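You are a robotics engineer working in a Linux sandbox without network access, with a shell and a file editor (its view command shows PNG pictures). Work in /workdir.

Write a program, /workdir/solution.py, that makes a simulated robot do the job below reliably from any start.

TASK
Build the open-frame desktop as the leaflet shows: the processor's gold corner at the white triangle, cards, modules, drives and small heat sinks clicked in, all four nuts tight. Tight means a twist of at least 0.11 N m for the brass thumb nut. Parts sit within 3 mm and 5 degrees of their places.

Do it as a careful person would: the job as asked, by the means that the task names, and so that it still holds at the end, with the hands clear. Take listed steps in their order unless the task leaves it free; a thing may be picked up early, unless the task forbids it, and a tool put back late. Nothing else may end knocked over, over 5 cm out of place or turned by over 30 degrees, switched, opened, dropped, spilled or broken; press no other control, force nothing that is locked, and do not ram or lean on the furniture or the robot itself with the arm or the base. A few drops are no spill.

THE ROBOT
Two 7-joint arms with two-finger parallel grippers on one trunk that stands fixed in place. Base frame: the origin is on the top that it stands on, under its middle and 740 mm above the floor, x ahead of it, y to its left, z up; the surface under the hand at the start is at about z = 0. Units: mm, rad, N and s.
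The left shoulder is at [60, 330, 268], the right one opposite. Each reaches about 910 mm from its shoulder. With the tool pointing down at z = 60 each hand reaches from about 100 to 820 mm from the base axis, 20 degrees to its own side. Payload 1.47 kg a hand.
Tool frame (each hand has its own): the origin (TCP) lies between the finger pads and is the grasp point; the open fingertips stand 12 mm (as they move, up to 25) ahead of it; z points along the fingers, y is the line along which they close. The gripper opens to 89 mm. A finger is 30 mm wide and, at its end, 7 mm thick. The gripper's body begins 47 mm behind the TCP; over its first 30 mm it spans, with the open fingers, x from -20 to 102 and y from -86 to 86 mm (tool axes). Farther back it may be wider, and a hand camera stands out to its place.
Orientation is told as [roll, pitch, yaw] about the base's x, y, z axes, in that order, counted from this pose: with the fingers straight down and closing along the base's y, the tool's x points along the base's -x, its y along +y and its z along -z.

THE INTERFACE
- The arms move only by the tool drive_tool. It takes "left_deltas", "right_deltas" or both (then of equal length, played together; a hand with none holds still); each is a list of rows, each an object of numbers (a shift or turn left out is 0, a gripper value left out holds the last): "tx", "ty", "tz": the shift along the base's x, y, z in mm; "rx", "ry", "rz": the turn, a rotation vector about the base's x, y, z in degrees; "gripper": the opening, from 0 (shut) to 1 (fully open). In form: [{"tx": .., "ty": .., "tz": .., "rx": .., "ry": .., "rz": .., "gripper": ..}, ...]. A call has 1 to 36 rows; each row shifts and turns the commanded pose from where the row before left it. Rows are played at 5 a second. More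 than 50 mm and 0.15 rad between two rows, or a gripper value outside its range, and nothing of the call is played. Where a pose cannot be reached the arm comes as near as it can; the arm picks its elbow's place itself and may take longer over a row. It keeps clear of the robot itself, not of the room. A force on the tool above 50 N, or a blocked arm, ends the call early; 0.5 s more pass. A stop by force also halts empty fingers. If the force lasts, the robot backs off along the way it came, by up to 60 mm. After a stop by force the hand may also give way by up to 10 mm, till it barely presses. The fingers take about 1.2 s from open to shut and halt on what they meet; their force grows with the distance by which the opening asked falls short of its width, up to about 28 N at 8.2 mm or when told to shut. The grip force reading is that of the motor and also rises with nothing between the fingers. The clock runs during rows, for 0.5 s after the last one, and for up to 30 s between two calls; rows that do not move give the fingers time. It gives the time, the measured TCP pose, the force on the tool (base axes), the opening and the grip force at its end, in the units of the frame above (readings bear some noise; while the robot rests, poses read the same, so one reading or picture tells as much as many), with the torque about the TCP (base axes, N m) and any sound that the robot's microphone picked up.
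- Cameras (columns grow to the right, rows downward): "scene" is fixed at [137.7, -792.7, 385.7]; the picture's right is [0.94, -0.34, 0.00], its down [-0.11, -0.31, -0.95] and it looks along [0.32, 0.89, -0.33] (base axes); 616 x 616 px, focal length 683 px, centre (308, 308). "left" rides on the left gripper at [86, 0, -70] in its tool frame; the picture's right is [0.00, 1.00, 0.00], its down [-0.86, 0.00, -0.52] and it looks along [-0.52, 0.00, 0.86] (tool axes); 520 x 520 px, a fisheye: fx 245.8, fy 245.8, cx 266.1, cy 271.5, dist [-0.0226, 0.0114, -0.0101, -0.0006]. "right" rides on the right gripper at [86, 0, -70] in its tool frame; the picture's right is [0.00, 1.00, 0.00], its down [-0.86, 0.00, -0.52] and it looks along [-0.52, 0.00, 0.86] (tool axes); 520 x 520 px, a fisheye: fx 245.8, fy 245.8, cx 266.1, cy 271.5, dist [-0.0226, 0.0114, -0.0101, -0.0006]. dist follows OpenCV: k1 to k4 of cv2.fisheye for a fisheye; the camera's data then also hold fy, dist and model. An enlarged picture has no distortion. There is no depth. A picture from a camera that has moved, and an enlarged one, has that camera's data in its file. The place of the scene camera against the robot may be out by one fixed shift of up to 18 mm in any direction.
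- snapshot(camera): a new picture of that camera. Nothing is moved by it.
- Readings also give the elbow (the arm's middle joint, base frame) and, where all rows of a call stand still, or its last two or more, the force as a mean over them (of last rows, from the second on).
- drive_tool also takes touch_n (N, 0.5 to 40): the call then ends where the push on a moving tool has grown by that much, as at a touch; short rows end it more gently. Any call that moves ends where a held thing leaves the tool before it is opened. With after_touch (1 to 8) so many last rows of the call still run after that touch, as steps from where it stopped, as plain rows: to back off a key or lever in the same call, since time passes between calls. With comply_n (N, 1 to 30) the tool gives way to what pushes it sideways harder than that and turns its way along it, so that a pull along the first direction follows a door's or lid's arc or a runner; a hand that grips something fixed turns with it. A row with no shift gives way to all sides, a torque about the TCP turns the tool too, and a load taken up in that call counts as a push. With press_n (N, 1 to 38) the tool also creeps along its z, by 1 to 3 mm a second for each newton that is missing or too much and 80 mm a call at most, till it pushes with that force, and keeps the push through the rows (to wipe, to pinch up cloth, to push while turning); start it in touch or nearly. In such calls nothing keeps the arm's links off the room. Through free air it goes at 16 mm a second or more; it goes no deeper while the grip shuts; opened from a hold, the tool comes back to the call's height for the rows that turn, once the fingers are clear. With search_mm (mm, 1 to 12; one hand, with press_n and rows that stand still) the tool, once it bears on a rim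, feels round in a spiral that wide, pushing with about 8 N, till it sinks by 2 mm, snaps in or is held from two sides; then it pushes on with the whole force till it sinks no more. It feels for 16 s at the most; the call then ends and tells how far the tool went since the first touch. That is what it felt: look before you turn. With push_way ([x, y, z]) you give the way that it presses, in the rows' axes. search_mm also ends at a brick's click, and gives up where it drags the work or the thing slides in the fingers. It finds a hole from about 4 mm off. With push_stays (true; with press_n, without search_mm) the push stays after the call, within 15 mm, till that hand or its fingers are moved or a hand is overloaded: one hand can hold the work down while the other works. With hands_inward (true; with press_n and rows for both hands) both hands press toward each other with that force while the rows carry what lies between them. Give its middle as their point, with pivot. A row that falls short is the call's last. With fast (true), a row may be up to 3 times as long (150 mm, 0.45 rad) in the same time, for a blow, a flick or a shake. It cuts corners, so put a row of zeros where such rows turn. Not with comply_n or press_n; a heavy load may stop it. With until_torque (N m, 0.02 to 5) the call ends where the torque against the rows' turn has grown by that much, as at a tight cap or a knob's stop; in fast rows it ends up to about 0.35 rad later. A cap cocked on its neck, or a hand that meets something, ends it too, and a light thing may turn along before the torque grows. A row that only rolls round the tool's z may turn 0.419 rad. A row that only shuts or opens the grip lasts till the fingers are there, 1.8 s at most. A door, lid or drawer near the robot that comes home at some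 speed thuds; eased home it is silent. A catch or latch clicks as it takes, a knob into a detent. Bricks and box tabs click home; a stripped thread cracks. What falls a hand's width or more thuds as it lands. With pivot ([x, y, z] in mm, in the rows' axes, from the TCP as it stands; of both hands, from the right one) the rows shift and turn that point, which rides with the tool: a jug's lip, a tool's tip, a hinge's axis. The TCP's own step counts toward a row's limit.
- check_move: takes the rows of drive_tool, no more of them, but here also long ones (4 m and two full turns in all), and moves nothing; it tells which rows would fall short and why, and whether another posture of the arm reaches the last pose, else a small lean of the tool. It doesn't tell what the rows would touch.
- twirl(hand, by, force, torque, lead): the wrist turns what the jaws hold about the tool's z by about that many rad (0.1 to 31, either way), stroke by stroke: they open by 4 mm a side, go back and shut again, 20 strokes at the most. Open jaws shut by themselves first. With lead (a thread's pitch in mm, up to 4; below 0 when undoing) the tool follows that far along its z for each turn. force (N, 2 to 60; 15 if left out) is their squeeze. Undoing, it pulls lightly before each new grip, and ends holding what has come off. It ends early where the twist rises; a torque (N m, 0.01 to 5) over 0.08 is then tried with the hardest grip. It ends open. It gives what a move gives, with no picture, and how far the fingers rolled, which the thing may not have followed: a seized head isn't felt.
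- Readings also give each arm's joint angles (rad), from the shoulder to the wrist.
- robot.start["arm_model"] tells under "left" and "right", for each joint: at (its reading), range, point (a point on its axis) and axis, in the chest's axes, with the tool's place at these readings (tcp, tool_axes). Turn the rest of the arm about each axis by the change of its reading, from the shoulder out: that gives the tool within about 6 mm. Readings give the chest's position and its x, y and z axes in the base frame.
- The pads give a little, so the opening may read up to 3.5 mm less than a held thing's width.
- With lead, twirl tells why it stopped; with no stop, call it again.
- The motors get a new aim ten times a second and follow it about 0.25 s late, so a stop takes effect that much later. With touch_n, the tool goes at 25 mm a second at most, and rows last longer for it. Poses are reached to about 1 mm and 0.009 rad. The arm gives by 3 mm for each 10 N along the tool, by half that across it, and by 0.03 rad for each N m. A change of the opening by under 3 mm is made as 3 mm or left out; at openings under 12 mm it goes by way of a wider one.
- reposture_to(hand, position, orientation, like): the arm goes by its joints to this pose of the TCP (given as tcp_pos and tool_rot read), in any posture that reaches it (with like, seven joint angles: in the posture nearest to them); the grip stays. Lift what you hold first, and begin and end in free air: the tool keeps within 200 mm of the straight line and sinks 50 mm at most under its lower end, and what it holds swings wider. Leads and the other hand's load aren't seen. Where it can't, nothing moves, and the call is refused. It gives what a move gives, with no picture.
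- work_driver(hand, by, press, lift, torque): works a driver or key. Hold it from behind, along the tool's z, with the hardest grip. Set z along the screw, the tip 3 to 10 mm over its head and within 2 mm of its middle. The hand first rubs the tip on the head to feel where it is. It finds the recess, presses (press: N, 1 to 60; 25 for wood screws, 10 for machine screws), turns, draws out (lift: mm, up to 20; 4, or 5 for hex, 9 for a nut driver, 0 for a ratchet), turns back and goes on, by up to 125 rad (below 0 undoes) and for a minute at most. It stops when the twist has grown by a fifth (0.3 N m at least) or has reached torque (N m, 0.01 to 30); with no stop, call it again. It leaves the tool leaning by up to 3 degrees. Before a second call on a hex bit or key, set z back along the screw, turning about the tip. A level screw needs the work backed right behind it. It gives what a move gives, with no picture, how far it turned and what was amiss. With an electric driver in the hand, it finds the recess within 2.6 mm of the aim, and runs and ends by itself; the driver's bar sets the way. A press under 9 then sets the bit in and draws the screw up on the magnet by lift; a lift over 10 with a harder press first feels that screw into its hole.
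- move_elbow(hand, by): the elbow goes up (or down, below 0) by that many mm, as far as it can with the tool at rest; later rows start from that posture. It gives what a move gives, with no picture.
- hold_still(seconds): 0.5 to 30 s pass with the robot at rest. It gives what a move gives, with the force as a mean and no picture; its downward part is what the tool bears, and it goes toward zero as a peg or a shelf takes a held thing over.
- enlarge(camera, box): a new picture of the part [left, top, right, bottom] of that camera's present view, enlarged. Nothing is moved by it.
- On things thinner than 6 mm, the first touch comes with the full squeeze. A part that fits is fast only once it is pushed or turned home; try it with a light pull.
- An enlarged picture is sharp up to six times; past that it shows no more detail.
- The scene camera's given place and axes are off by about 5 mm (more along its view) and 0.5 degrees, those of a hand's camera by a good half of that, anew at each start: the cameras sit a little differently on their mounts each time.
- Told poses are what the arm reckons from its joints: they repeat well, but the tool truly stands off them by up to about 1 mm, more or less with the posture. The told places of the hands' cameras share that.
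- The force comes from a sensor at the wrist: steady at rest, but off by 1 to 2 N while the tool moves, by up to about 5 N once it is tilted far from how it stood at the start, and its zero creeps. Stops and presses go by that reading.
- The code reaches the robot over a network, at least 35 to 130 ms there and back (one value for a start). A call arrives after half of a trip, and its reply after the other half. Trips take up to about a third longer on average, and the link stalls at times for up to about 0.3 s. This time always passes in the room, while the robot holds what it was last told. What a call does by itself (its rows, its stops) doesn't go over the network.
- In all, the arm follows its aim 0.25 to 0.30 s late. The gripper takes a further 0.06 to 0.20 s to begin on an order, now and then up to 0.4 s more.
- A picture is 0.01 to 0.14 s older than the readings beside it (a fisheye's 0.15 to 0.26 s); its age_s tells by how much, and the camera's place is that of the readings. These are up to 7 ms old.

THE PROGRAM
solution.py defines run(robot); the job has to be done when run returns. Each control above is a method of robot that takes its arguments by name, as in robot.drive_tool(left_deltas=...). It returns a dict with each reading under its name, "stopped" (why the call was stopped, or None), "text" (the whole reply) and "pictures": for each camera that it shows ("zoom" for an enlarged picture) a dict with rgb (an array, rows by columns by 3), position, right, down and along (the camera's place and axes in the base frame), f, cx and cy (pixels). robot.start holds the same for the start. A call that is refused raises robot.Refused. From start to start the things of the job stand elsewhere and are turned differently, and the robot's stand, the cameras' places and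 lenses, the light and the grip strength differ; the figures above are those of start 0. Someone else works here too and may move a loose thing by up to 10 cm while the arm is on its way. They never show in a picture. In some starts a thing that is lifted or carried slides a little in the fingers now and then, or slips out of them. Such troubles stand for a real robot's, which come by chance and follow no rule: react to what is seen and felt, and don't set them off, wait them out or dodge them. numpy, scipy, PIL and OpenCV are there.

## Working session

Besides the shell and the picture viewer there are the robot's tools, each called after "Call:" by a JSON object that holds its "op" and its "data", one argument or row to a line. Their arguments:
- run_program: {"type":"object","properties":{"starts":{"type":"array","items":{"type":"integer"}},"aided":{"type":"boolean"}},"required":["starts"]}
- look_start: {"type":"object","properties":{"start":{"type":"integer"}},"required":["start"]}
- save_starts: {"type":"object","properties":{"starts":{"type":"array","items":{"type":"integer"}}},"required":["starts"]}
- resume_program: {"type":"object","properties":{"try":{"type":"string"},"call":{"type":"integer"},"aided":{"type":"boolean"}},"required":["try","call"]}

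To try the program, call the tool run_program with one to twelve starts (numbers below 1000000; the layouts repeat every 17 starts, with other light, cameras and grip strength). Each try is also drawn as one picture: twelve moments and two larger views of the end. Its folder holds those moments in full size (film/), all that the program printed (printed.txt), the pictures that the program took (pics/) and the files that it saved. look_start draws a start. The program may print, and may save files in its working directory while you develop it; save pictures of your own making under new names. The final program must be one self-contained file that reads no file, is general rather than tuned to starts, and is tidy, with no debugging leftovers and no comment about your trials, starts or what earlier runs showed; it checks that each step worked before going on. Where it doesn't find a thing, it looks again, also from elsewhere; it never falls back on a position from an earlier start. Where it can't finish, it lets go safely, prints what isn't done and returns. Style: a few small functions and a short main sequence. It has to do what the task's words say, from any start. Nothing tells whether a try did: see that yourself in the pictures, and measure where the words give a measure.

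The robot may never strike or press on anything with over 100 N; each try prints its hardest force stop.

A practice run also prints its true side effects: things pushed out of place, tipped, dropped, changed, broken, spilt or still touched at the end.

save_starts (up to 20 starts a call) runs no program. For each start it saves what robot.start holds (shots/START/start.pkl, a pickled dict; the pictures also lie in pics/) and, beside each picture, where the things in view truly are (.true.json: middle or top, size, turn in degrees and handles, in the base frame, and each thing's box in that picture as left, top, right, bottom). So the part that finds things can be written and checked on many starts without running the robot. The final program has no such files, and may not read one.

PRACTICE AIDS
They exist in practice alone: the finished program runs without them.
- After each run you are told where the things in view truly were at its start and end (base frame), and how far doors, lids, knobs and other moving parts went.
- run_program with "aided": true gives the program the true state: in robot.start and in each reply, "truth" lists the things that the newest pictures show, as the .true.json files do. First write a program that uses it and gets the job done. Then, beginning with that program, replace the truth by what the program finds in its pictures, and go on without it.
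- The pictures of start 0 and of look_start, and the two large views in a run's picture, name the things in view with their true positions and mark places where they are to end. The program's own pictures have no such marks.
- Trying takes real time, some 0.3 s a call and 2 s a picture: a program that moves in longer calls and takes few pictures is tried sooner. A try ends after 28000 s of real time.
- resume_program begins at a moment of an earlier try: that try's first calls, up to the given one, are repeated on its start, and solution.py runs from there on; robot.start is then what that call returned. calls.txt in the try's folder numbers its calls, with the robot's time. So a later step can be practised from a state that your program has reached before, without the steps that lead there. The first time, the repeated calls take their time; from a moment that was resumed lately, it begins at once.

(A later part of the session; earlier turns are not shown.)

```bash
cd /workdir && cat src/c_vision.py
```

```text
# ---------------------------------------------------------------- pictures

CAMERA_IN_TOOL = pose((86, 0, -70), -31.1 * DEG * Y) @ pose(turn=np.pi / 2 * Z)
STEPS = np.arange(-14, 15)  # where a picture is read across an expected edge


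def pixels_of(lens, points):
    """Where points, given in a camera's axes, show in its picture."""
    if "dist" in lens:
        off_axis = np.linalg.norm(points[..., :2], axis=-1, keepdims=True)
        angle = np.arctan2(off_axis, points[..., 2:])
        flat = unit(points[..., :2]) * angle * np.polyval(np.r_[lens["dist"][::-1], 1], angle ** 2)
    else:
        flat = points[..., :2] / np.maximum(points[..., 2:], 1e-3)
    return flat * lens["f"] + [lens["cx"] - 0.5, lens["cy"] - 0.5]


def tones(rgb):
    """Two measures of hue and one of brightness."""
    red, green, blue = np.moveaxis(np.log(np.maximum(rgb, 0) + 18), -1, 0)
    return np.stack([red - green, blue - green, (red + green + blue) / 3], -1)


def likeness(rgb, colours):
    """How like the palette's colours the given ones are, from 0 to 1."""
    seen, palette = tones(rgb), PALETTE[colours]
    offset = seen - tones(palette[..., :3] * (rgb.sum(-1) / palette[..., :3].sum(-1))[..., None])
    offset[..., 2] = seen[..., 2] - tones(palette[..., :3])[..., 2]
    return np.exp(-((offset / palette[..., [3, 3, 4]]) ** 2).sum(-1) / 2)


def table_gains(rgb, slack):
    """The gains of red, green and blue that bring the table, where it shows, to its colour."""
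    small = cv2.resize(rgb.astype(np.float32), (52, 52), interpolation=cv2.INTER_AREA).reshape(-1, 3)
    off_hue = np.linalg.norm((tones(small) - tones(PALETTE[0, :3]))[:, :2], axis=1)
    table = small[(off_hue < slack) & (small.min(1) > 35) & (small.max(1) < 250)]
    return 1.1 * PALETTE[0, :3] / np.median(table[table[:, 1] >= np.median(table[:, 1])], 0) if len(table) > 200 else np.ones(3)


def tint_of(rgb):
    """The gains that take a camera's colour cast out, from a picture that shows much of the table."""
    tint = np.ones(3)
    for slack in (0.14, 0.1, 0.07):
        tint = tint * table_gains(rgb * tint, slack)
    return tint / tint[1]


class View:
    """A picture with the pose of its camera and the things that ride with it."""
    novelty = 1.0  # a half-size map of where a thing that is looked for may have come to

    def __init__(self, picture, mount, tint, riders, station):
        self.rgb, self.mount, self.riders = picture["rgb"], mount, riders
        self.station = station  # how to take it again
        self.lens = {key: picture[key] for key in ("f", "cx", "cy", "dist") if key in picture}
        told = pose_of_axes(*(picture[key] for key in ("position", "right", "down", "along")))
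        self.told = pose(told[:3, 3], turn_of(told))
        self.gains = tint * table_gains(self.rgb * tint, 0.08)[1]

    @property
    def camera(self):
        return self.told @ self.mount

    def pixels(self, points):
        return pixels_of(self.lens, placed(inv(self.camera), points))

    def shows(self, points, border=3):
        pixels = self.pixels(points)
        return ((pixels > border) & (pixels < len(self.rgb) - 1 - border)).all(-1)

    def rays(self, pixels):
        flat = (pixels - [self.lens["cx"] - 0.5, self.lens["cy"] - 0.5]) / self.lens["f"]
        if "dist" in self.lens:
            angles = np.linspace(0, 1.5, 100)
            bent = angles * np.polyval(np.r_[self.lens["dist"][::-1], 1], angles ** 2)
            flat = unit(flat) * np.tan(np.interp(np.linalg.norm(flat, axis=1, keepdims=True), bent, angles))
        return turned(self.camera, unit(np.c_[flat, np.ones(len(flat))]))

    def colours(self, pixels, blur=0.7):
        """The balanced colours at a table of pixels."""
        image = cv2.GaussianBlur(self.rgb.astype(np.float32), (0, 0), blur)
        pixels = pixels.astype(np.float32)
        return cv2.remap(image, pixels[..., 0], pixels[..., 1], cv2.INTER_LINEAR, borderMode=cv2.BORDER_REPLICATE) * self.gains

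    def hits(self, rays, things):
        """The depth, colour and normal of what the rays meet first among (shape, pose) pairs."""
        depths, colours, normals = np.full(len(rays), 1e4), np.full(len(rays), -1), np.zeros((len(rays), 3))
        for shape, place in list(things) + self.riders:
            depth, faces = shape.cast(placed(inv(place), self.camera[:3, 3]), rays @ place[:3, :3])
            nearer = depth < depths
            depths[nearer], colours[nearer] = depth[nearer], shape.colours[faces[nearer]]
            normals[nearer] = turned(place, shape.normals[faces[nearer]])
        return depths, colours, normals

    def grid(self, step):
        return np.stack(np.meshgrid(*[np.arange((step - 1) / 2, len(self.rgb), step)] * 2), -1)

    def layers(self, things):
        """Coarse half-size maps of the depth and the colour of the things."""
        grid, size = self.grid(6), (len(self.rgb) // 2,) * 2
        return [cv2.resize(layer.reshape(grid.shape[:2]), size, interpolation=cv2.INTER_NEAREST)
                for layer in self.hits(self.rays(grid.reshape(-1, 2)), things)[:2]]

    def covered(self, things):
        """A half-size map of where the things show."""
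        return cv2.dilate(np.float32(self.layers(things)[1] >= 0), np.ones((5, 5)))

    def changes_since(self, old):
        """A half-size map of how surely each pixel differs from an older view that was taken from the same place."""
        grid, eye = self.grid(2), self.camera[:3, 3]
        rays = self.rays(grid.reshape(-1, 2))
        before = old.pixels(eye - rays * eye[2] / rays[:, 2:]).reshape(grid.shape)
        now, was = (np.log(view.colours(pixels, 1) + 30).astype(np.float32) for view, pixels in ((self, grid), (old, before)))
        flow = cv2.calcOpticalFlowFarneback(*(100 * image.mean(2) for image in (now, was)), None, 0.5, 3, 41, 3, 5, 1.2, 0)
        shifted = cv2.remap(was, np.float32(grid / 2 - 0.25 + flow), None, cv2.INTER_LINEAR, borderMode=cv2.BORDER_REPLICATE)
        excess = np.min([np.linalg.norm(now - np.clip(now, cv2.erode(image, None), cv2.dilate(image, None)), axis=2)
                         for image in (was, shifted)], 0)
        return cv2.dilate(excess ** 4 / (excess ** 4 + 0.1 ** 4), None)

    def sees(self, points, things):
        seen = self.shows(points)
        sight = points[seen] - self.camera[:3, 3]
        seen[seen] = self.hits(unit(sight), things)[0] > np.linalg.norm(sight, axis=1) - 0.3
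        return seen


@dataclass
class Trace:
    """Points on the edges that a view should show, and the edges that its picture has across each of them."""
    points: np.ndarray
    across: np.ndarray  # in pixels per step
    weights: np.ndarray
    places: np.ndarray  # in steps
    strengths: np.ndarray


def trace(view, shape, place, others, grain, limit):
    """Reads the picture across the shape's edges, in steps of about grain mm."""
    things = [(shape, place)] + others
    points, along = placed(place, shape.edges[0]), turned(place, shape.edges[1])
    chosen = RNG.permutation(np.flatnonzero(view.shows(points)))[:3 * limit]
    chosen = chosen[view.sees(points[chosen], things)]
    points, along = points[chosen], along[chosen]
    pixels = view.pixels(points)
    tangents = view.pixels(points + 0.01 * along) - pixels
    scale = view.lens["f"] / np.linalg.norm(placed(place, shape.middle) - view.camera[:3, 3])
    weights = np.minimum(1, np.linalg.norm(tangents, axis=1) * 100 / scale)
    tangents = unit(tangents)
    across = tangents[:, ::-1] * [1, -1]
    (depth_a, colour_a, normal_a), (depth_b, colour_b, normal_b) = (
        view.hits(view.rays(pixels + side * across), things) for side in (-0.8, 0.8))
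    crease, jump = (normal_a * normal_b).sum(1) < 0.8, np.abs(depth_a - depth_b) > 4
    weights *= np.where(colour_a != colour_b, 1, 0.4 * (crease | jump))
    kept = np.flatnonzero(weights > 0.1)[:limit]
    if len(kept) == 0:
        return None
    step = max(0.6, grain * scale)
    line = pixels[kept, None] + step * STEPS[:, None] * across[kept, None]
    rgb = view.colours(np.vstack([line + 1.5 * step * k * tangents[kept, None] for k in (-1, 0, 1)]), 0.8 * step)
    rgb = rgb.reshape(3, len(kept), -1, 3).mean(0)
    slope = np.linalg.norm(np.gradient(rgb, axis=1), axis=2)
    before, here, after = slope[:, 1:-3], slope[:, 2:-2], slope[:, 3:-1]
    places = STEPS[2:-2] + np.clip((after - before) / (2 * np.maximum(2 * here - before - after, 1e-6)), -0.5, 0.5)
    contrast = np.linalg.norm(rgb[:, 4:] - rgb[:, :-4], axis=2) / (25 + (rgb[:, 4:] + rgb[:, :-4]).mean(2) / 2)
    strengths = (here >= before) * (here > after) * contrast ** 2 / (contrast ** 2 + 0.2 ** 2)
    for colour, side in ((colour_a[kept, None], rgb[:, :-4]), (colour_b[kept, None], rgb[:, 4:])):
        strengths *= np.where(colour < 0, 1, 0.45 + 0.55 * likeness(side, colour) ** 0.25)
    lighter = tones(PALETTE[colour_b, :3])[:, 2] - tones(PALETTE[colour_a, :3])[:, 2]
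    marking = (~crease & ~jump & (np.abs(lighter) > 0.45))[kept, None]
    strengths[marking & (lighter[kept, None] * (rgb[:, 4:] - rgb[:, :-4]).sum(2) < 0)] *= 0.2
    return Trace(points[kept], across[kept] / step, weights[kept], places, strengths)


def align(rates, traces, offset, tries):
    """The change, in standard deviations, that lays the traces' points on edges; and the share that then lies on one."""
    weights, places, strengths = (np.concatenate([getattr(t, key) for t in traces]) for key in ("weights", "places", "strengths"))
    change = np.zeros(rates.shape[1])
    nearness = strengths @ np.exp(-np.subtract.outer(STEPS[2:-2], STEPS) ** 2 / 3) / (1 + strengths.sum(1, keepdims=True) / 8)
    reach = np.minimum(1, 5 / np.sqrt((rates ** 2).mean(0) + 1e-9))
    for width in (1, 0.5, 0.3, 0.15) if tries else ():
        changes = change + width * reach * RNG.normal(size=(tries, len(change))) * (np.arange(tries) > 0)[:, None]
        steps = np.clip(np.rint(changes @ rates.T), STEPS[0], STEPS[-1]).astype(int) - STEPS[0]
        scores = nearness[np.arange(len(weights)), steps] @ weights / weights.sum()
        change = changes[np.argmax(scores - 0.002 * ((changes + offset) ** 2).sum(1))]
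    for width in (2, 1.6, 1.3, 1.1, 1, 1, 1, 1):
        pull = strengths * np.exp(-((places - (rates @ change)[:, None]) / width) ** 2 / 2)
        trust = weights * pull.sum(1) / (pull.sum(1) + 0.25) * min(1, 100 / weights.sum())
        aims = (pull * places).sum(1) / (pull.sum(1) + 1e-9)
        change = np.linalg.solve(rates.T * trust @ rates + np.eye(len(change)), rates.T @ (trust * aims) - offset)
    return change, weights @ np.minimum(1, 1.6 * pull.sum(1)) / weights.sum()


def colour_match(shape, place, views, others):
    """The share of the shape's visible surface that has its colour in the views."""
    points, faces = (values[:500] for values in shape.skin)
    points, match, total = placed(place, points), 0, 1e-9
    for view in views:
        seen = view.sees(points, [(shape, place)] + others)
        if seen.any():
            facing = np.abs((turned(place, shape.normals[faces[seen]]) * unit(points[seen] - view.camera[:3, 3])).sum(1))
            match += facing @ likeness(view.colours(view.pixels(points[seen])[None])[0], shape.colours[faces[seen]]) ** 0.25
            total += facing.sum()
    return match / total


def fit(shape, guess, views, spread, others=(), axes=np.eye(4), mount_spread=np.zeros(6), finest=0.0, stretch=0.0):
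    """Lays the shape's edges on those in the views. Gives its pose and how well it fits, from 0 to 1.

    spread tells how far the guess may be out, along and about the given axes, and stretch how far its size may be, as a share.
    Each view may be a little out too; with a mount_spread the mount that the views share is corrected in place.
    """
    others, basis = list(others), np.kron(np.eye(2), axes[:3, :3]) * spread
    centred, mount = guess @ pose(shape.middle), views[0].mount.copy()
    slack = 0.0015 if len(views) > 1 else 0
    views = [copy.copy(view) for view in views]
    told = [view.told for view in views]
    zooms = [stretch * placed(inv(view.camera), centred[:3, 3]) for view in views]

    def arranged(state):
        if np.any(mount_spread):
            views[0].mount[:] = mount @ nudged(np.eye(4), state[6:12] * mount_spread)
        for view, was, zoom, slip in zip(views, told, zooms, state[12:].reshape(-1, 3)):
            view.told = was @ pose(slip[2] * zoom, np.r_[slip[:2] * slack, 0])
        return nudged(centred, basis @ state[:6]) @ pose(-shape.middle)

    state, support = np.zeros(12 + 3 * len(views)), 0
    grain = (np.max(spread[:3]) + np.max(spread[3:]) * shape.radius / 2 + np.max(mount_spread)) / 6
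    pixel = min(np.linalg.norm(centred[:3, 3] - view.camera[:3, 3]) / view.lens["f"] for view in views)
    finest = max(finest, 0.6 * pixel, 0.12)
    grains = np.geomspace(max(grain, finest), finest, 2 + int(np.log2(max(grain / finest, 1))))
    for grain in grains:
        place, traces, rates = arranged(state), [], []
        for k, view in enumerate(views):
            found = trace(view, shape, place, others, grain, 250 if grain > finest else 700)
            if found is not None:
                local = placed(inv(view.camera), found.points)
                slopes = np.stack([pixels_of(view.lens, local + 0.01 * axis) - pixels_of(view.lens, local) for axis in np.eye(3)], 1)
                slopes = 100 * (slopes * found.across[:, None]).sum(2)
                outer, of_camera = turned(view.camera, slopes), -np.c_[slopes, np.cross(local, slopes)]
                rate = np.zeros((len(local), len(state)))
                rate[:, :6] = np.c_[outer, np.cross(found.points - placed(place, shape.middle), outer)] @ basis
                rate[:, 6:12] = of_camera * mount_spread
                rate[:, 12 + 3 * k:15 + 3 * k] = np.c_[of_camera[:, 3:5] * slack, of_camera[:, :3] @ zooms[k]]
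                traces.append(found)
                rates.append(rate)
        if sum(found.weights.sum() for found in traces) < 8:
            return guess, 0.0
        change, support = align(np.vstack(rates), traces, state, 300 if grain > finest else 0)
        state += change
    place = arranged(state)
    return place, support * colour_match(shape, place, views, others)


def refit(fitted, guess, spread, wide, rivals=()):
    """A fit within spread of the guess, unless one within wide of it, or of a rival guess, is far better."""
    near = best = fitted(guess, spread)
    for starts, gain in (([guess], 1.3), (rivals, 1.7)):
        if len(starts):
            far = fitted(best_of(fitted(start, wide) for start in starts)[0], spread)
            best = best_of([best, far]) if far[1] > gain * max(near[1], 0.12) + 0.03 else best
    return best


def clue_maps(view, shape, known, under):
    """Half-size maps of how much each pixel speaks for the ground, for each of the shape's colours and, last, for an edge."""
    rgb = cv2.pyrDown(view.rgb).astype(np.float32) * view.gains
    (depth, taken), (ground_depth, ground) = view.layers(known), view.layers(under)
    taken, ground = (taken >= 0) & (depth <= ground_depth), ground.clip(0)
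    slope = np.linalg.norm(np.concatenate(np.gradient(np.log(rgb + 40), axis=(0, 1)), 2), axis=2)
    bare = np.maximum(likeness(rgb, 0), likeness(rgb, ground)) ** 0.4 / (1 + (cv2.blur(slope, (3, 3)) / 0.12) ** 4)
    maps = np.zeros((len(PALETTE) + 1,) + rgb.shape[:2], np.float32)
    for colour in set(shape.colours):
        like = likeness(rgb, colour) ** 0.5
        maps[colour] = np.clip(np.log((like + 0.02) / (like.mean() + 0.05)), -1.5, 1.5) + 0.5 - bare
        maps[colour][cv2.dilate(np.uint8(ground == colour), np.ones((3, 3))) > 0] *= 0.3
    edges = slope ** 2 / (slope ** 2 + 0.15 ** 2)
    maps[-1] = cv2.GaussianBlur(edges, (0, 0), 1) - 0.5 * cv2.GaussianBlur(edges, (0, 0), 6)
    maps = np.minimum(maps, maps * view.novelty)
    maps[0] = np.maximum(bare, 1 - view.novelty) - 0.8
    taken[[0, -1]] = taken[:, [0, -1]] = True
    maps[:, taken] = 0
    return maps


def clue_points(shape, rest):
    """Points on the faces that show in a rest, on the ground round it and on the edges; their normals, and their maps."""
    def open_above(points):
        above = placed(inv(rest), 1e4 * Z)
        return shape.cast(above, unit(points - above))[0] > np.linalg.norm(points - above, axis=1) - 1

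    (points, faces), edges = shape.skin, RNG.permutation(shape.edges[0])[:400]
    odds = open_above(points + 2 * shape.normals[faces]) * (0.25 + turned(rest, shape.normals[faces])[:, 2].clip(0))
    odds /= np.sqrt(np.bincount(shape.colours[faces], odds) + 1)[shape.colours[faces]]
    shown, edges = RNG.choice(len(faces), 110, p=odds / odds.sum()), edges[open_above(edges)][:60]
    corners, outward = placed(rest, shape.corners), ring(0, 1, 32)
    sides = ConvexHull(corners[:, :2] - corners[:, :2].mean(0)).equations
    rates = outward[:, :2] @ sides[:, :2].T / (6 - sides[:, 2])
    halo = np.r_[corners[:, :2].mean(0), corners[:, 2].min()] + outward / rates.max(1)[:, None]
    facing = unit(np.c_[sides[rates.argmax(1), :2], np.full(32, 0.2)])
    return (np.vstack([points[shown], placed(inv(rest), halo), edges]).astype(np.float32),
            np.vstack([shape.normals[faces[shown]], turned(inv(rest), facing)]),
            np.r_[shape.colours[faces[shown]], np.zeros(32, int), np.full(len(edges), -1)])


def clue_scores(shape, points, normals, layers, places, views, maps):
    """A quick, rough measure of how well the shape fits the views at each of many places."""
    scores, counts = np.zeros(len(places)), np.zeros(len(places))
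    for view, layer_maps in zip(views, maps):
        shown = view.shows(placed(places, shape.middle), 20)
        in_camera = (inv(view.camera) @ places[shown]).astype(np.float32)
        pixels = np.clip(pixels_of(view.lens, placed(in_camera, points)) / 2 + 0.5, 0, layer_maps.shape[1] - 1).astype(int)
        clues = layer_maps[layers, pixels[..., 1], pixels[..., 0]]
        sight = np.einsum("nji,nj->ni", in_camera[:, :3, :3], unit(in_camera[:, :3, 3]))
        facing = np.maximum(0, -sight @ normals.T)
        for group, weight in ((np.flatnonzero(layers > 0), 1), (np.flatnonzero(layers == 0), 2)):
            scores[shown] += weight * (clues[:, group] * facing[:, group]).sum(1) / (facing[:, group].sum(1) + len(group) / 40)
        scores[shown] += 3 * clues[:, layers < 0].mean(1)
        counts += shown
    return scores / (counts + 0.1)


def freshness(shape, places, views):
    """For each place, how much of the shape's edges would lie where the views that show it best have changed."""
    shares = np.full((len(views) + 1,) + places.shape[:-2], 0.15)
    points = placed(places, shape.edges[0][::1 + len(shape.edges[0]) // 80])
    for k, view in enumerate(views):
        columns, rows = np.moveaxis(np.clip(view.pixels(points) / 2, 0, len(view.novelty) - 1).astype(int), -1, 0)
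        shares[k] = (view.novelty[rows, columns] * view.shows(points)).mean(-1)
    return np.sort(shares, 0)[-2:].mean(0)


def likely_spots(shape, layers, views, maps, height, around, radius, count):
    """Many spots near around, most of them where the views show the shape's colours and edges at the height for that spot."""
    shares = np.r_[np.bincount(layers[layers > 0], minlength=len(PALETTE)) / (layers > 0).sum(), 2]
    spots = RNG.uniform(-radius, radius, (5 * count, 2)) + around[:2]
    spots, odds = np.c_[spots, height(spots)], np.full(len(spots), 1e-6)
    for view, layer_maps in zip(views, maps):
        size = 1 + shape.radius * view.lens["f"] / view.camera[2, 3] / 6
        likely = cv2.GaussianBlur(np.maximum(np.tensordot(shares, np.maximum(layer_maps, -0.3), 1), 0), (0, 0), size)
        shown = view.shows(spots)
        columns, rows = (view.pixels(spots[shown]) / 2).astype(int).T
        odds[shown] = np.maximum(odds[shown], likely[rows, columns] ** 2)
    return spots[RNG.choice(len(spots), count, p=odds / odds.sum()), :2]


def relief_of(things, around, radius):
    """A function that gives the height of the things over points near around."""
    steps, eye = np.arange(-radius, radius, 3.0), np.r_[around[:2], 1e5]
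    sight = np.stack(np.meshgrid(steps, steps, -eye[2], indexing="ij"), -1).reshape(-1, 3)
    depths = np.min([shape.cast(placed(inv(place), eye), unit(sight) @ place[:3, :3])[0] for shape, place in things], 0)
    heights = np.maximum(0, np.linalg.norm(sight, axis=1) - depths).reshape(len(steps), -1)

    def relief(points):
        cells = np.clip((points[..., :2] - around[:2] + radius) / 3 + 0.5, 0, len(steps) - 1).astype(int)
        return heights[cells[..., 0], cells[..., 1]]
    return relief


def settled(shape, place, relief):
    """The nearest pose in which the shape lies level on one of its sides, on what is under it."""
    corners = np.vstack([rings.reshape(-1, 3) for rings in massive(shape.solids)])
    sides = ConvexHull(corners).equations
    normals, heights = turned(place, sides[:, :3]), -sides @ np.r_[shape.skin[0].mean(0), 1]
    down = normals[np.argmin(heights + 1e3 * np.maximum(0, 0.95 + normals[:, 2]))]
    place = nudged(place @ pose(shape.middle), np.r_[0, 0, 0, np.cross(Z, down)]) @ pose(-shape.middle)
    feet = placed(place, corners)
    return raised(place, np.median(relief(feet)) - feet[:, 2].min())


def flat(points):
    return np.zeros(points.shape[:-1])


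class Hunt:
    """The search for a shape near around. The known things hide what lies behind them; it may lie on those under it."""

    def __init__(self, shape, views, around, radius, known=(), under=(), relief=flat, credit=lambda places: 1):
        self.shape, self.views, self.around, self.radius, self.others = shape, views, around, radius, [*known, *under]
        self.relief, self.credit = relief, credit
        self.maps = [clue_maps(view, shape, known, under) for view in views]
        hull = shape.corners[ConvexHull(shape.corners).vertices]
        self.feet = hull if relief is flat else np.vstack([hull, shape.skin[0][:50]])

    def hopes(self, rest, lean, floors, spin):
        """Rough (place, score) pairs for the shape lying about in a rest, between floors above the relief."""
        shape, count = self.shape, int(np.clip(100 * self.radius, 9000, 24000))
        points, normals, layers = clue_points(shape, rest)
        middle = points[layers != 0].mean(0)

        def places_of(states):
            places = pose(states[:, :3] * [1, 1, 0], states[:, 3:] * [1, 1, 0]) @ pose(turn=states[:, 3:] * Z) @ rest @ pose(-middle)
            feet = placed(places, self.feet)
            places[:, 2, 3] += np.maximum((self.relief(feet) - feet[..., 2]).max(1) + np.clip(states[:, 2], *floors), -feet[..., 2].min(1))
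            return places

        height = np.mean(floors) - turned(rest, self.feet - middle)[:, 2].min()
        states = np.c_[likely_spots(shape, layers, self.views, self.maps, lambda spots: self.relief(spots) + height, self.around, self.radius, count),
                       RNG.uniform((floors[0], -lean / 2, -lean / 2, -spin), (floors[1], lean / 2, lean / 2, spin), (count, 4))]
        jitter = np.array([shape.radius / 8, shape.radius / 8, np.ptp(floors) / 2, *[min(lean / 2, 0.3)] * 2, spin / 16])
        for keep in (80, 50, 30, 20, 14, 10, 7):
            scores = clue_scores(shape, points, normals, layers, places_of(states), self.views, self.maps)
            best = peaks(states, scores, max(shape.radius / 3, self.radius / 40), 2 * keep)
            scores = scores[best] + self.credit(places_of(states[best])) - 1
            order = np.argsort(-scores)[:keep]
            scores, best = scores[order], states[best[order]]
            states = np.repeat(best, 50, 0)
            states += jitter * RNG.normal(size=states.shape) * RNG.random((len(states), 1)) * (np.arange(len(states)) % 50 > 0)[:, None]
            jitter *= 0.75
        return list(zip(places_of(best), scores))

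    def fitted(self, place, spread):
        """The fit from a place. Its quality counts less where little of the shape would show."""
        views = showing(self.views, placed(place, self.shape.middle))
        place, quality = fit(self.shape, place, views, np.array(spread), self.others, finest=0.35)
        shown = np.mean([view.sees(placed(place, self.shape.skin[0][:100]), self.others).mean() for view in views])
        return place, quality * self.credit(place) * min(1, shown / 0.6)

    def finds(self, rests, leans=(0,), floors=(0, 0), spin=np.pi):
        """(Pose, quality) pairs for the shape lying about in the rests, the best first."""
        spread = np.array([2.5, 2.5, 0.3 + np.ptp(floors) / 4, *[0.003 + min(max(leans) / 3, 0.12)] * 2, 0.06])
        hopes = [self.hopes(rest, lean, floors, spin) for rest in rests for lean in leans]
        further = sorted((hope for kind in hopes for hope in kind[1:]), key=lambda hope: -hope[1])
        finds = [self.fitted(place, spread) for place, _ in [kind[0] for kind in hopes] + further[:8]]
        for wider in (5, 3, 4, 2):
            finds.append(self.fitted(best_of(finds)[0], spread * [wider, wider, 1, 1, 1, wider ** 0.5]))
        return sorted(finds, key=lambda found: -found[1])


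def peaks(states, scores, apart, count):
    """The best states that differ in place or turn."""
    best, scores = [], scores.copy()
    while len(best) < count and scores.max() > -99:
        best.append(scores.argmax())
        offsets = states - states[best[-1]]
        scores[(np.hypot(*offsets.T[:2]) < apart) & (np.cos(offsets[:, 5]) > 0.85)] = -99
    return np.array(best)


def best_of(finds):
    return max(finds, key=lambda found: found[1])


def showing(views, point):
    """The few views that show a point best."""
    ranked = sorted(views, key=lambda view: np.abs(view.pixels(point) - len(view.rgb) / 2).max())
    return ranked[:1] + [view for view in ranked[1:3] if view.shows(point, 20)]


def table_edge(views, axis, start):
    """How far beyond start the table's blue reaches along the base's x or y."""
    along, across = np.meshgrid(np.arange(start, 860.0), np.arange(250, 680, 5) if axis else np.arange(-350, 650, 8))
    points = np.stack([across, along, 0 * along] if axis else [along, across, 0 * along], -1)
    blue = np.zeros(along.shape, bool)
    for view in views:
        rgb = view.colours(view.pixels(points))
        blue |= view.shows(points) & (likeness(rgb * 122 / (rgb[..., 1:2] + 1), 0) > 0.05) & (rgb[..., 2] > 50)
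    share = np.convolve(blue.mean(0), np.ones(5) / 5, "same")
    drop = share[:-45] - np.lib.stride_tricks.sliding_window_view(share[6:], 40).max(1)
    return along[0, np.argmax(drop) + 3]
```

```bash
cd /workdir && cat t7.py; cat t22.py; cat build.py; cat exp.py; cat ed.py; ls
```

```text
from off import *
import time,sys
def g(p,place,grip): t=place@grip.tools[0]; return 'w%.0f l%.0f'%(grip.widths[0],np.arccos(-t[2,2].clip(-1,1))/DEG)
def found(s):
    B,_=surveyed(s)
    for p,l in zip(B.parts,pickle.load(open(f'data/found{s}.pkl','rb'))): p.local=l
    B.unknown = Boxes.of([(195, 400, -40, 200, 0, 60)]).at(B.racks[0].place)
    return B
if __name__=='__main__':
  cache={}
  for s in map(int,sys.argv[2:]):
    B=found(s); o=[]; t00=time.time()
    for p in [p for step in B.steps for p in sorted(step,key=lambda p:is_blocked(B,p))]:
        if p.name in cache: p.grips=cache[p.name]
        if p.local is not None and (sys.argv[1]=='all' or any(k in p.name for k in sys.argv[1].split(','))):
            t0=time.time(); cache[p.name]=G=p.grips; d=''
            try:
                arm,ch=choose(B,p,[(a,at_pick(B,a,p,G)[0]) for a in B.arms]); grip=ch[0]; d=arm.side[0].upper()+g(p,p.place,grip)+' c%.1f'%grip.costs[0]
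                while len(ch)>1:
                    arm.held=p; p.base=arm; p.local=inv(grip.tools[0]); meeting(B,arm,p,ch[1]); arm.held=None; arm=arm.other; arm.held=p; p.base=arm; p.local=inv(ch[1].tools[0])
                    ch[1].costs[:]=0; arm,ch=choose(B,p,[(arm,ch[1])]); grip=ch[0]; d+='>'+arm.side[0].upper()+'w%.0f'%grip.widths[0]
                    if len(d)>40: break
                c,seat,_=at_seat(B,arm,p,grip); d+=' %s c%.1f'%(g(p,seat[0],grip).split()[1],c[0])
            except Trouble as e: d+='FAIL '+str(e)[:12]
            for a in B.arms: a.held=None
            o.append('%s[%s]'%(p.name.split()[-1 if 'nut' in p.name or 'cooler' in p.name else 0][:3],d))
        p.put(B.frame.place@p.seats[0],B.frame)
    print(s,*o,'%.0fs'%(time.time()-t00),flush=True)
from off import *
np.set_printoptions(precision=2,suppress=True,linewidth=170)
def pairs(arm,j,oj,gap=40):
    L=arm.link_boxes(j); H=hand_boxes(gap).at(arm.tool(j)); O=arm.other.link_boxes(oj); OH=hand_boxes(gap).at(arm.other.tool(oj)); T=Boxes.of(TRUNK); out=[]
    hn=['f%d'%(i//2) for i in range(12)]+['P%d'%i for i in range(len(PALM))]
    A=[('L%d'%i,L[[i]]) for i in range(2,len(LINKS))]+[(hn[i],H[[i]]) for i in range(len(H.half))]
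    B=[('own%d'%i,L[[i]]) for i in range(10)]+[('oL%d'%i,O[[i]]) for i in range(len(LINKS))]+[('T%d'%i,T[[i]]) for i in range(len(TRUNK))]+[('o'+hn[i],OH[[i]]) for i in range(len(H.half))]
    for n,a in A:
        for m,c in B:
            if m.startswith('own') and n[0]=='L' and (int(n[1:])<10 or int(m[3:])>4): continue
            if np.linalg.norm(a.poses[0,:3,3]-c.poses[0,:3,3])>np.linalg.norm(a.half)+np.linalg.norm(c.half)+a.radius[0]+c.radius[0]+60: continue
            out.append((round(float(a.clearance(c,200))),n,m))
    return sorted(out)[:3]
def samples():
    for s in (7,9,10):
        b=bench_of(pickle.load(open(f'shots/{s}/start.pkl','rb'))); m,out=pickle.load(open(f'runs/025_start{s}/probe.pkl','rb'))
        for o in out: yield b.arms[o['side']=='right'],o
if __name__=='__main__':
    G=collections.defaultdict(list)
    for arm,o in samples():
        why=re.search(r': (the arm would [^;]*|joint \d[^;]*|[^;:]*);',o['check']); why=why.group(1)[:40] if why else 'ok'
        t=o['tried']; 
        if t and not t[-1][1] and (len(t)==1 or t[-1][0]-t[-2][0]<9):
            j=t[-2][2] if len(t)>1 else o['j1']; p=pairs(arm,j,o['oj'])
            G[p[0][2].rstrip('0123456789') if p else '-'].append((p,why[-14:],t[-1][0]))
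    for k,v in G.items():
        print('==',k,len(v))
        for p,why,m in sorted(v,key=lambda x:x[0])[::-1]: print(' '.join('%d:%s-%s'%x for x in p[:2]),'' if why=='ok' else '*',end=' | ')
        print()
import glob,sys,re
def text(f):
    s=open(f).read()
    s=re.sub(r'^#[<>].*\n','',s,flags=re.M)
    return re.sub(r'\bP\((-?[\d.]+)\)',lambda m:'%g'%(round(float(m.group(1)),1)+0),s).strip('\n')
core='\n\n\n'.join(text(f) for f in sorted(glob.glob('/workdir/src/[a-z]_*.py')))+'\n'
open('/workdir/core.py','w').write(core)
if len(sys.argv)>1:
    open('/workdir/solution.py','w').write(core+''.join('\n\n'+open(f).read() for f in sys.argv[1:] if f!='final'))
import sys; sys.path.insert(0,'/workdir')
import devlog
_run=run
def run(robot):
    devlog.install(globals()); devlog.install_work(globals())
    spy=devlog.Spy(robot); _run(spy); devlog.final(spy)
def sub(f,a,b,n=1):
    f='/workdir/src/'+f if not f.endswith('.py') or f[1]=='_' else f
    s=open(f).read(); assert s.count(a)>=1,(f,a); open(f,'w').write(s.replace(a,b) if n==0 else s.replace(a,b,n))
def between(f,a,b,new):
    f='/workdir/src/'+f
    s=open(f).read(); i=s.index(a); j=len(s) if b is None else s.index(b,i+1); open(f,'w').write(s[:i]+new+s[j:])
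G.pkl
G_COOLER.pkl
G_DRIVE.pkl
G_FAN.pkl
G_FLASH.pkl
G_GRAPHICS.pkl
G_MEMORY.pkl
G_NETWORK.pkl
G_POWER.pkl
G_PROCESSOR.pkl
G_REGULATOR_SINK.pkl
__pycache__
ba.py
ba0.0.pkl
ba0.5.pkl
build.py
core.py
data
dev.py
dev.txt
devlog.py
e1.py
e2.py
e3.py
e4.py
e5.py
ed.py
exp.py
exp_all.py
exp_coin.py
exp_drop.py
exp_probe.py
exp_sub.py
kin0.py
lg.py
lib0.py
mounts.pkl
o1.txt
o2.txt
off.py
ov.py
pc.py
pics
probe.pkl
runs
shots
solution.py
src
src_018
src_019
start0
t.py
t1.py
t10.py
t11.py
t12.py
t13.py
t14.py
t15.py
t16.py
t17.py
t18.py
t19.py
t2.py
t20.py
t21.py
t22.py
t23.py
t24.py
t25.py
t26.py
t27.py
t28.py
t29.py
t3.py
t30.py
t31.py
t4.py
t5.py
t6.py
t7.py
t8.py
t9.py
tab.py
util.py
v
```

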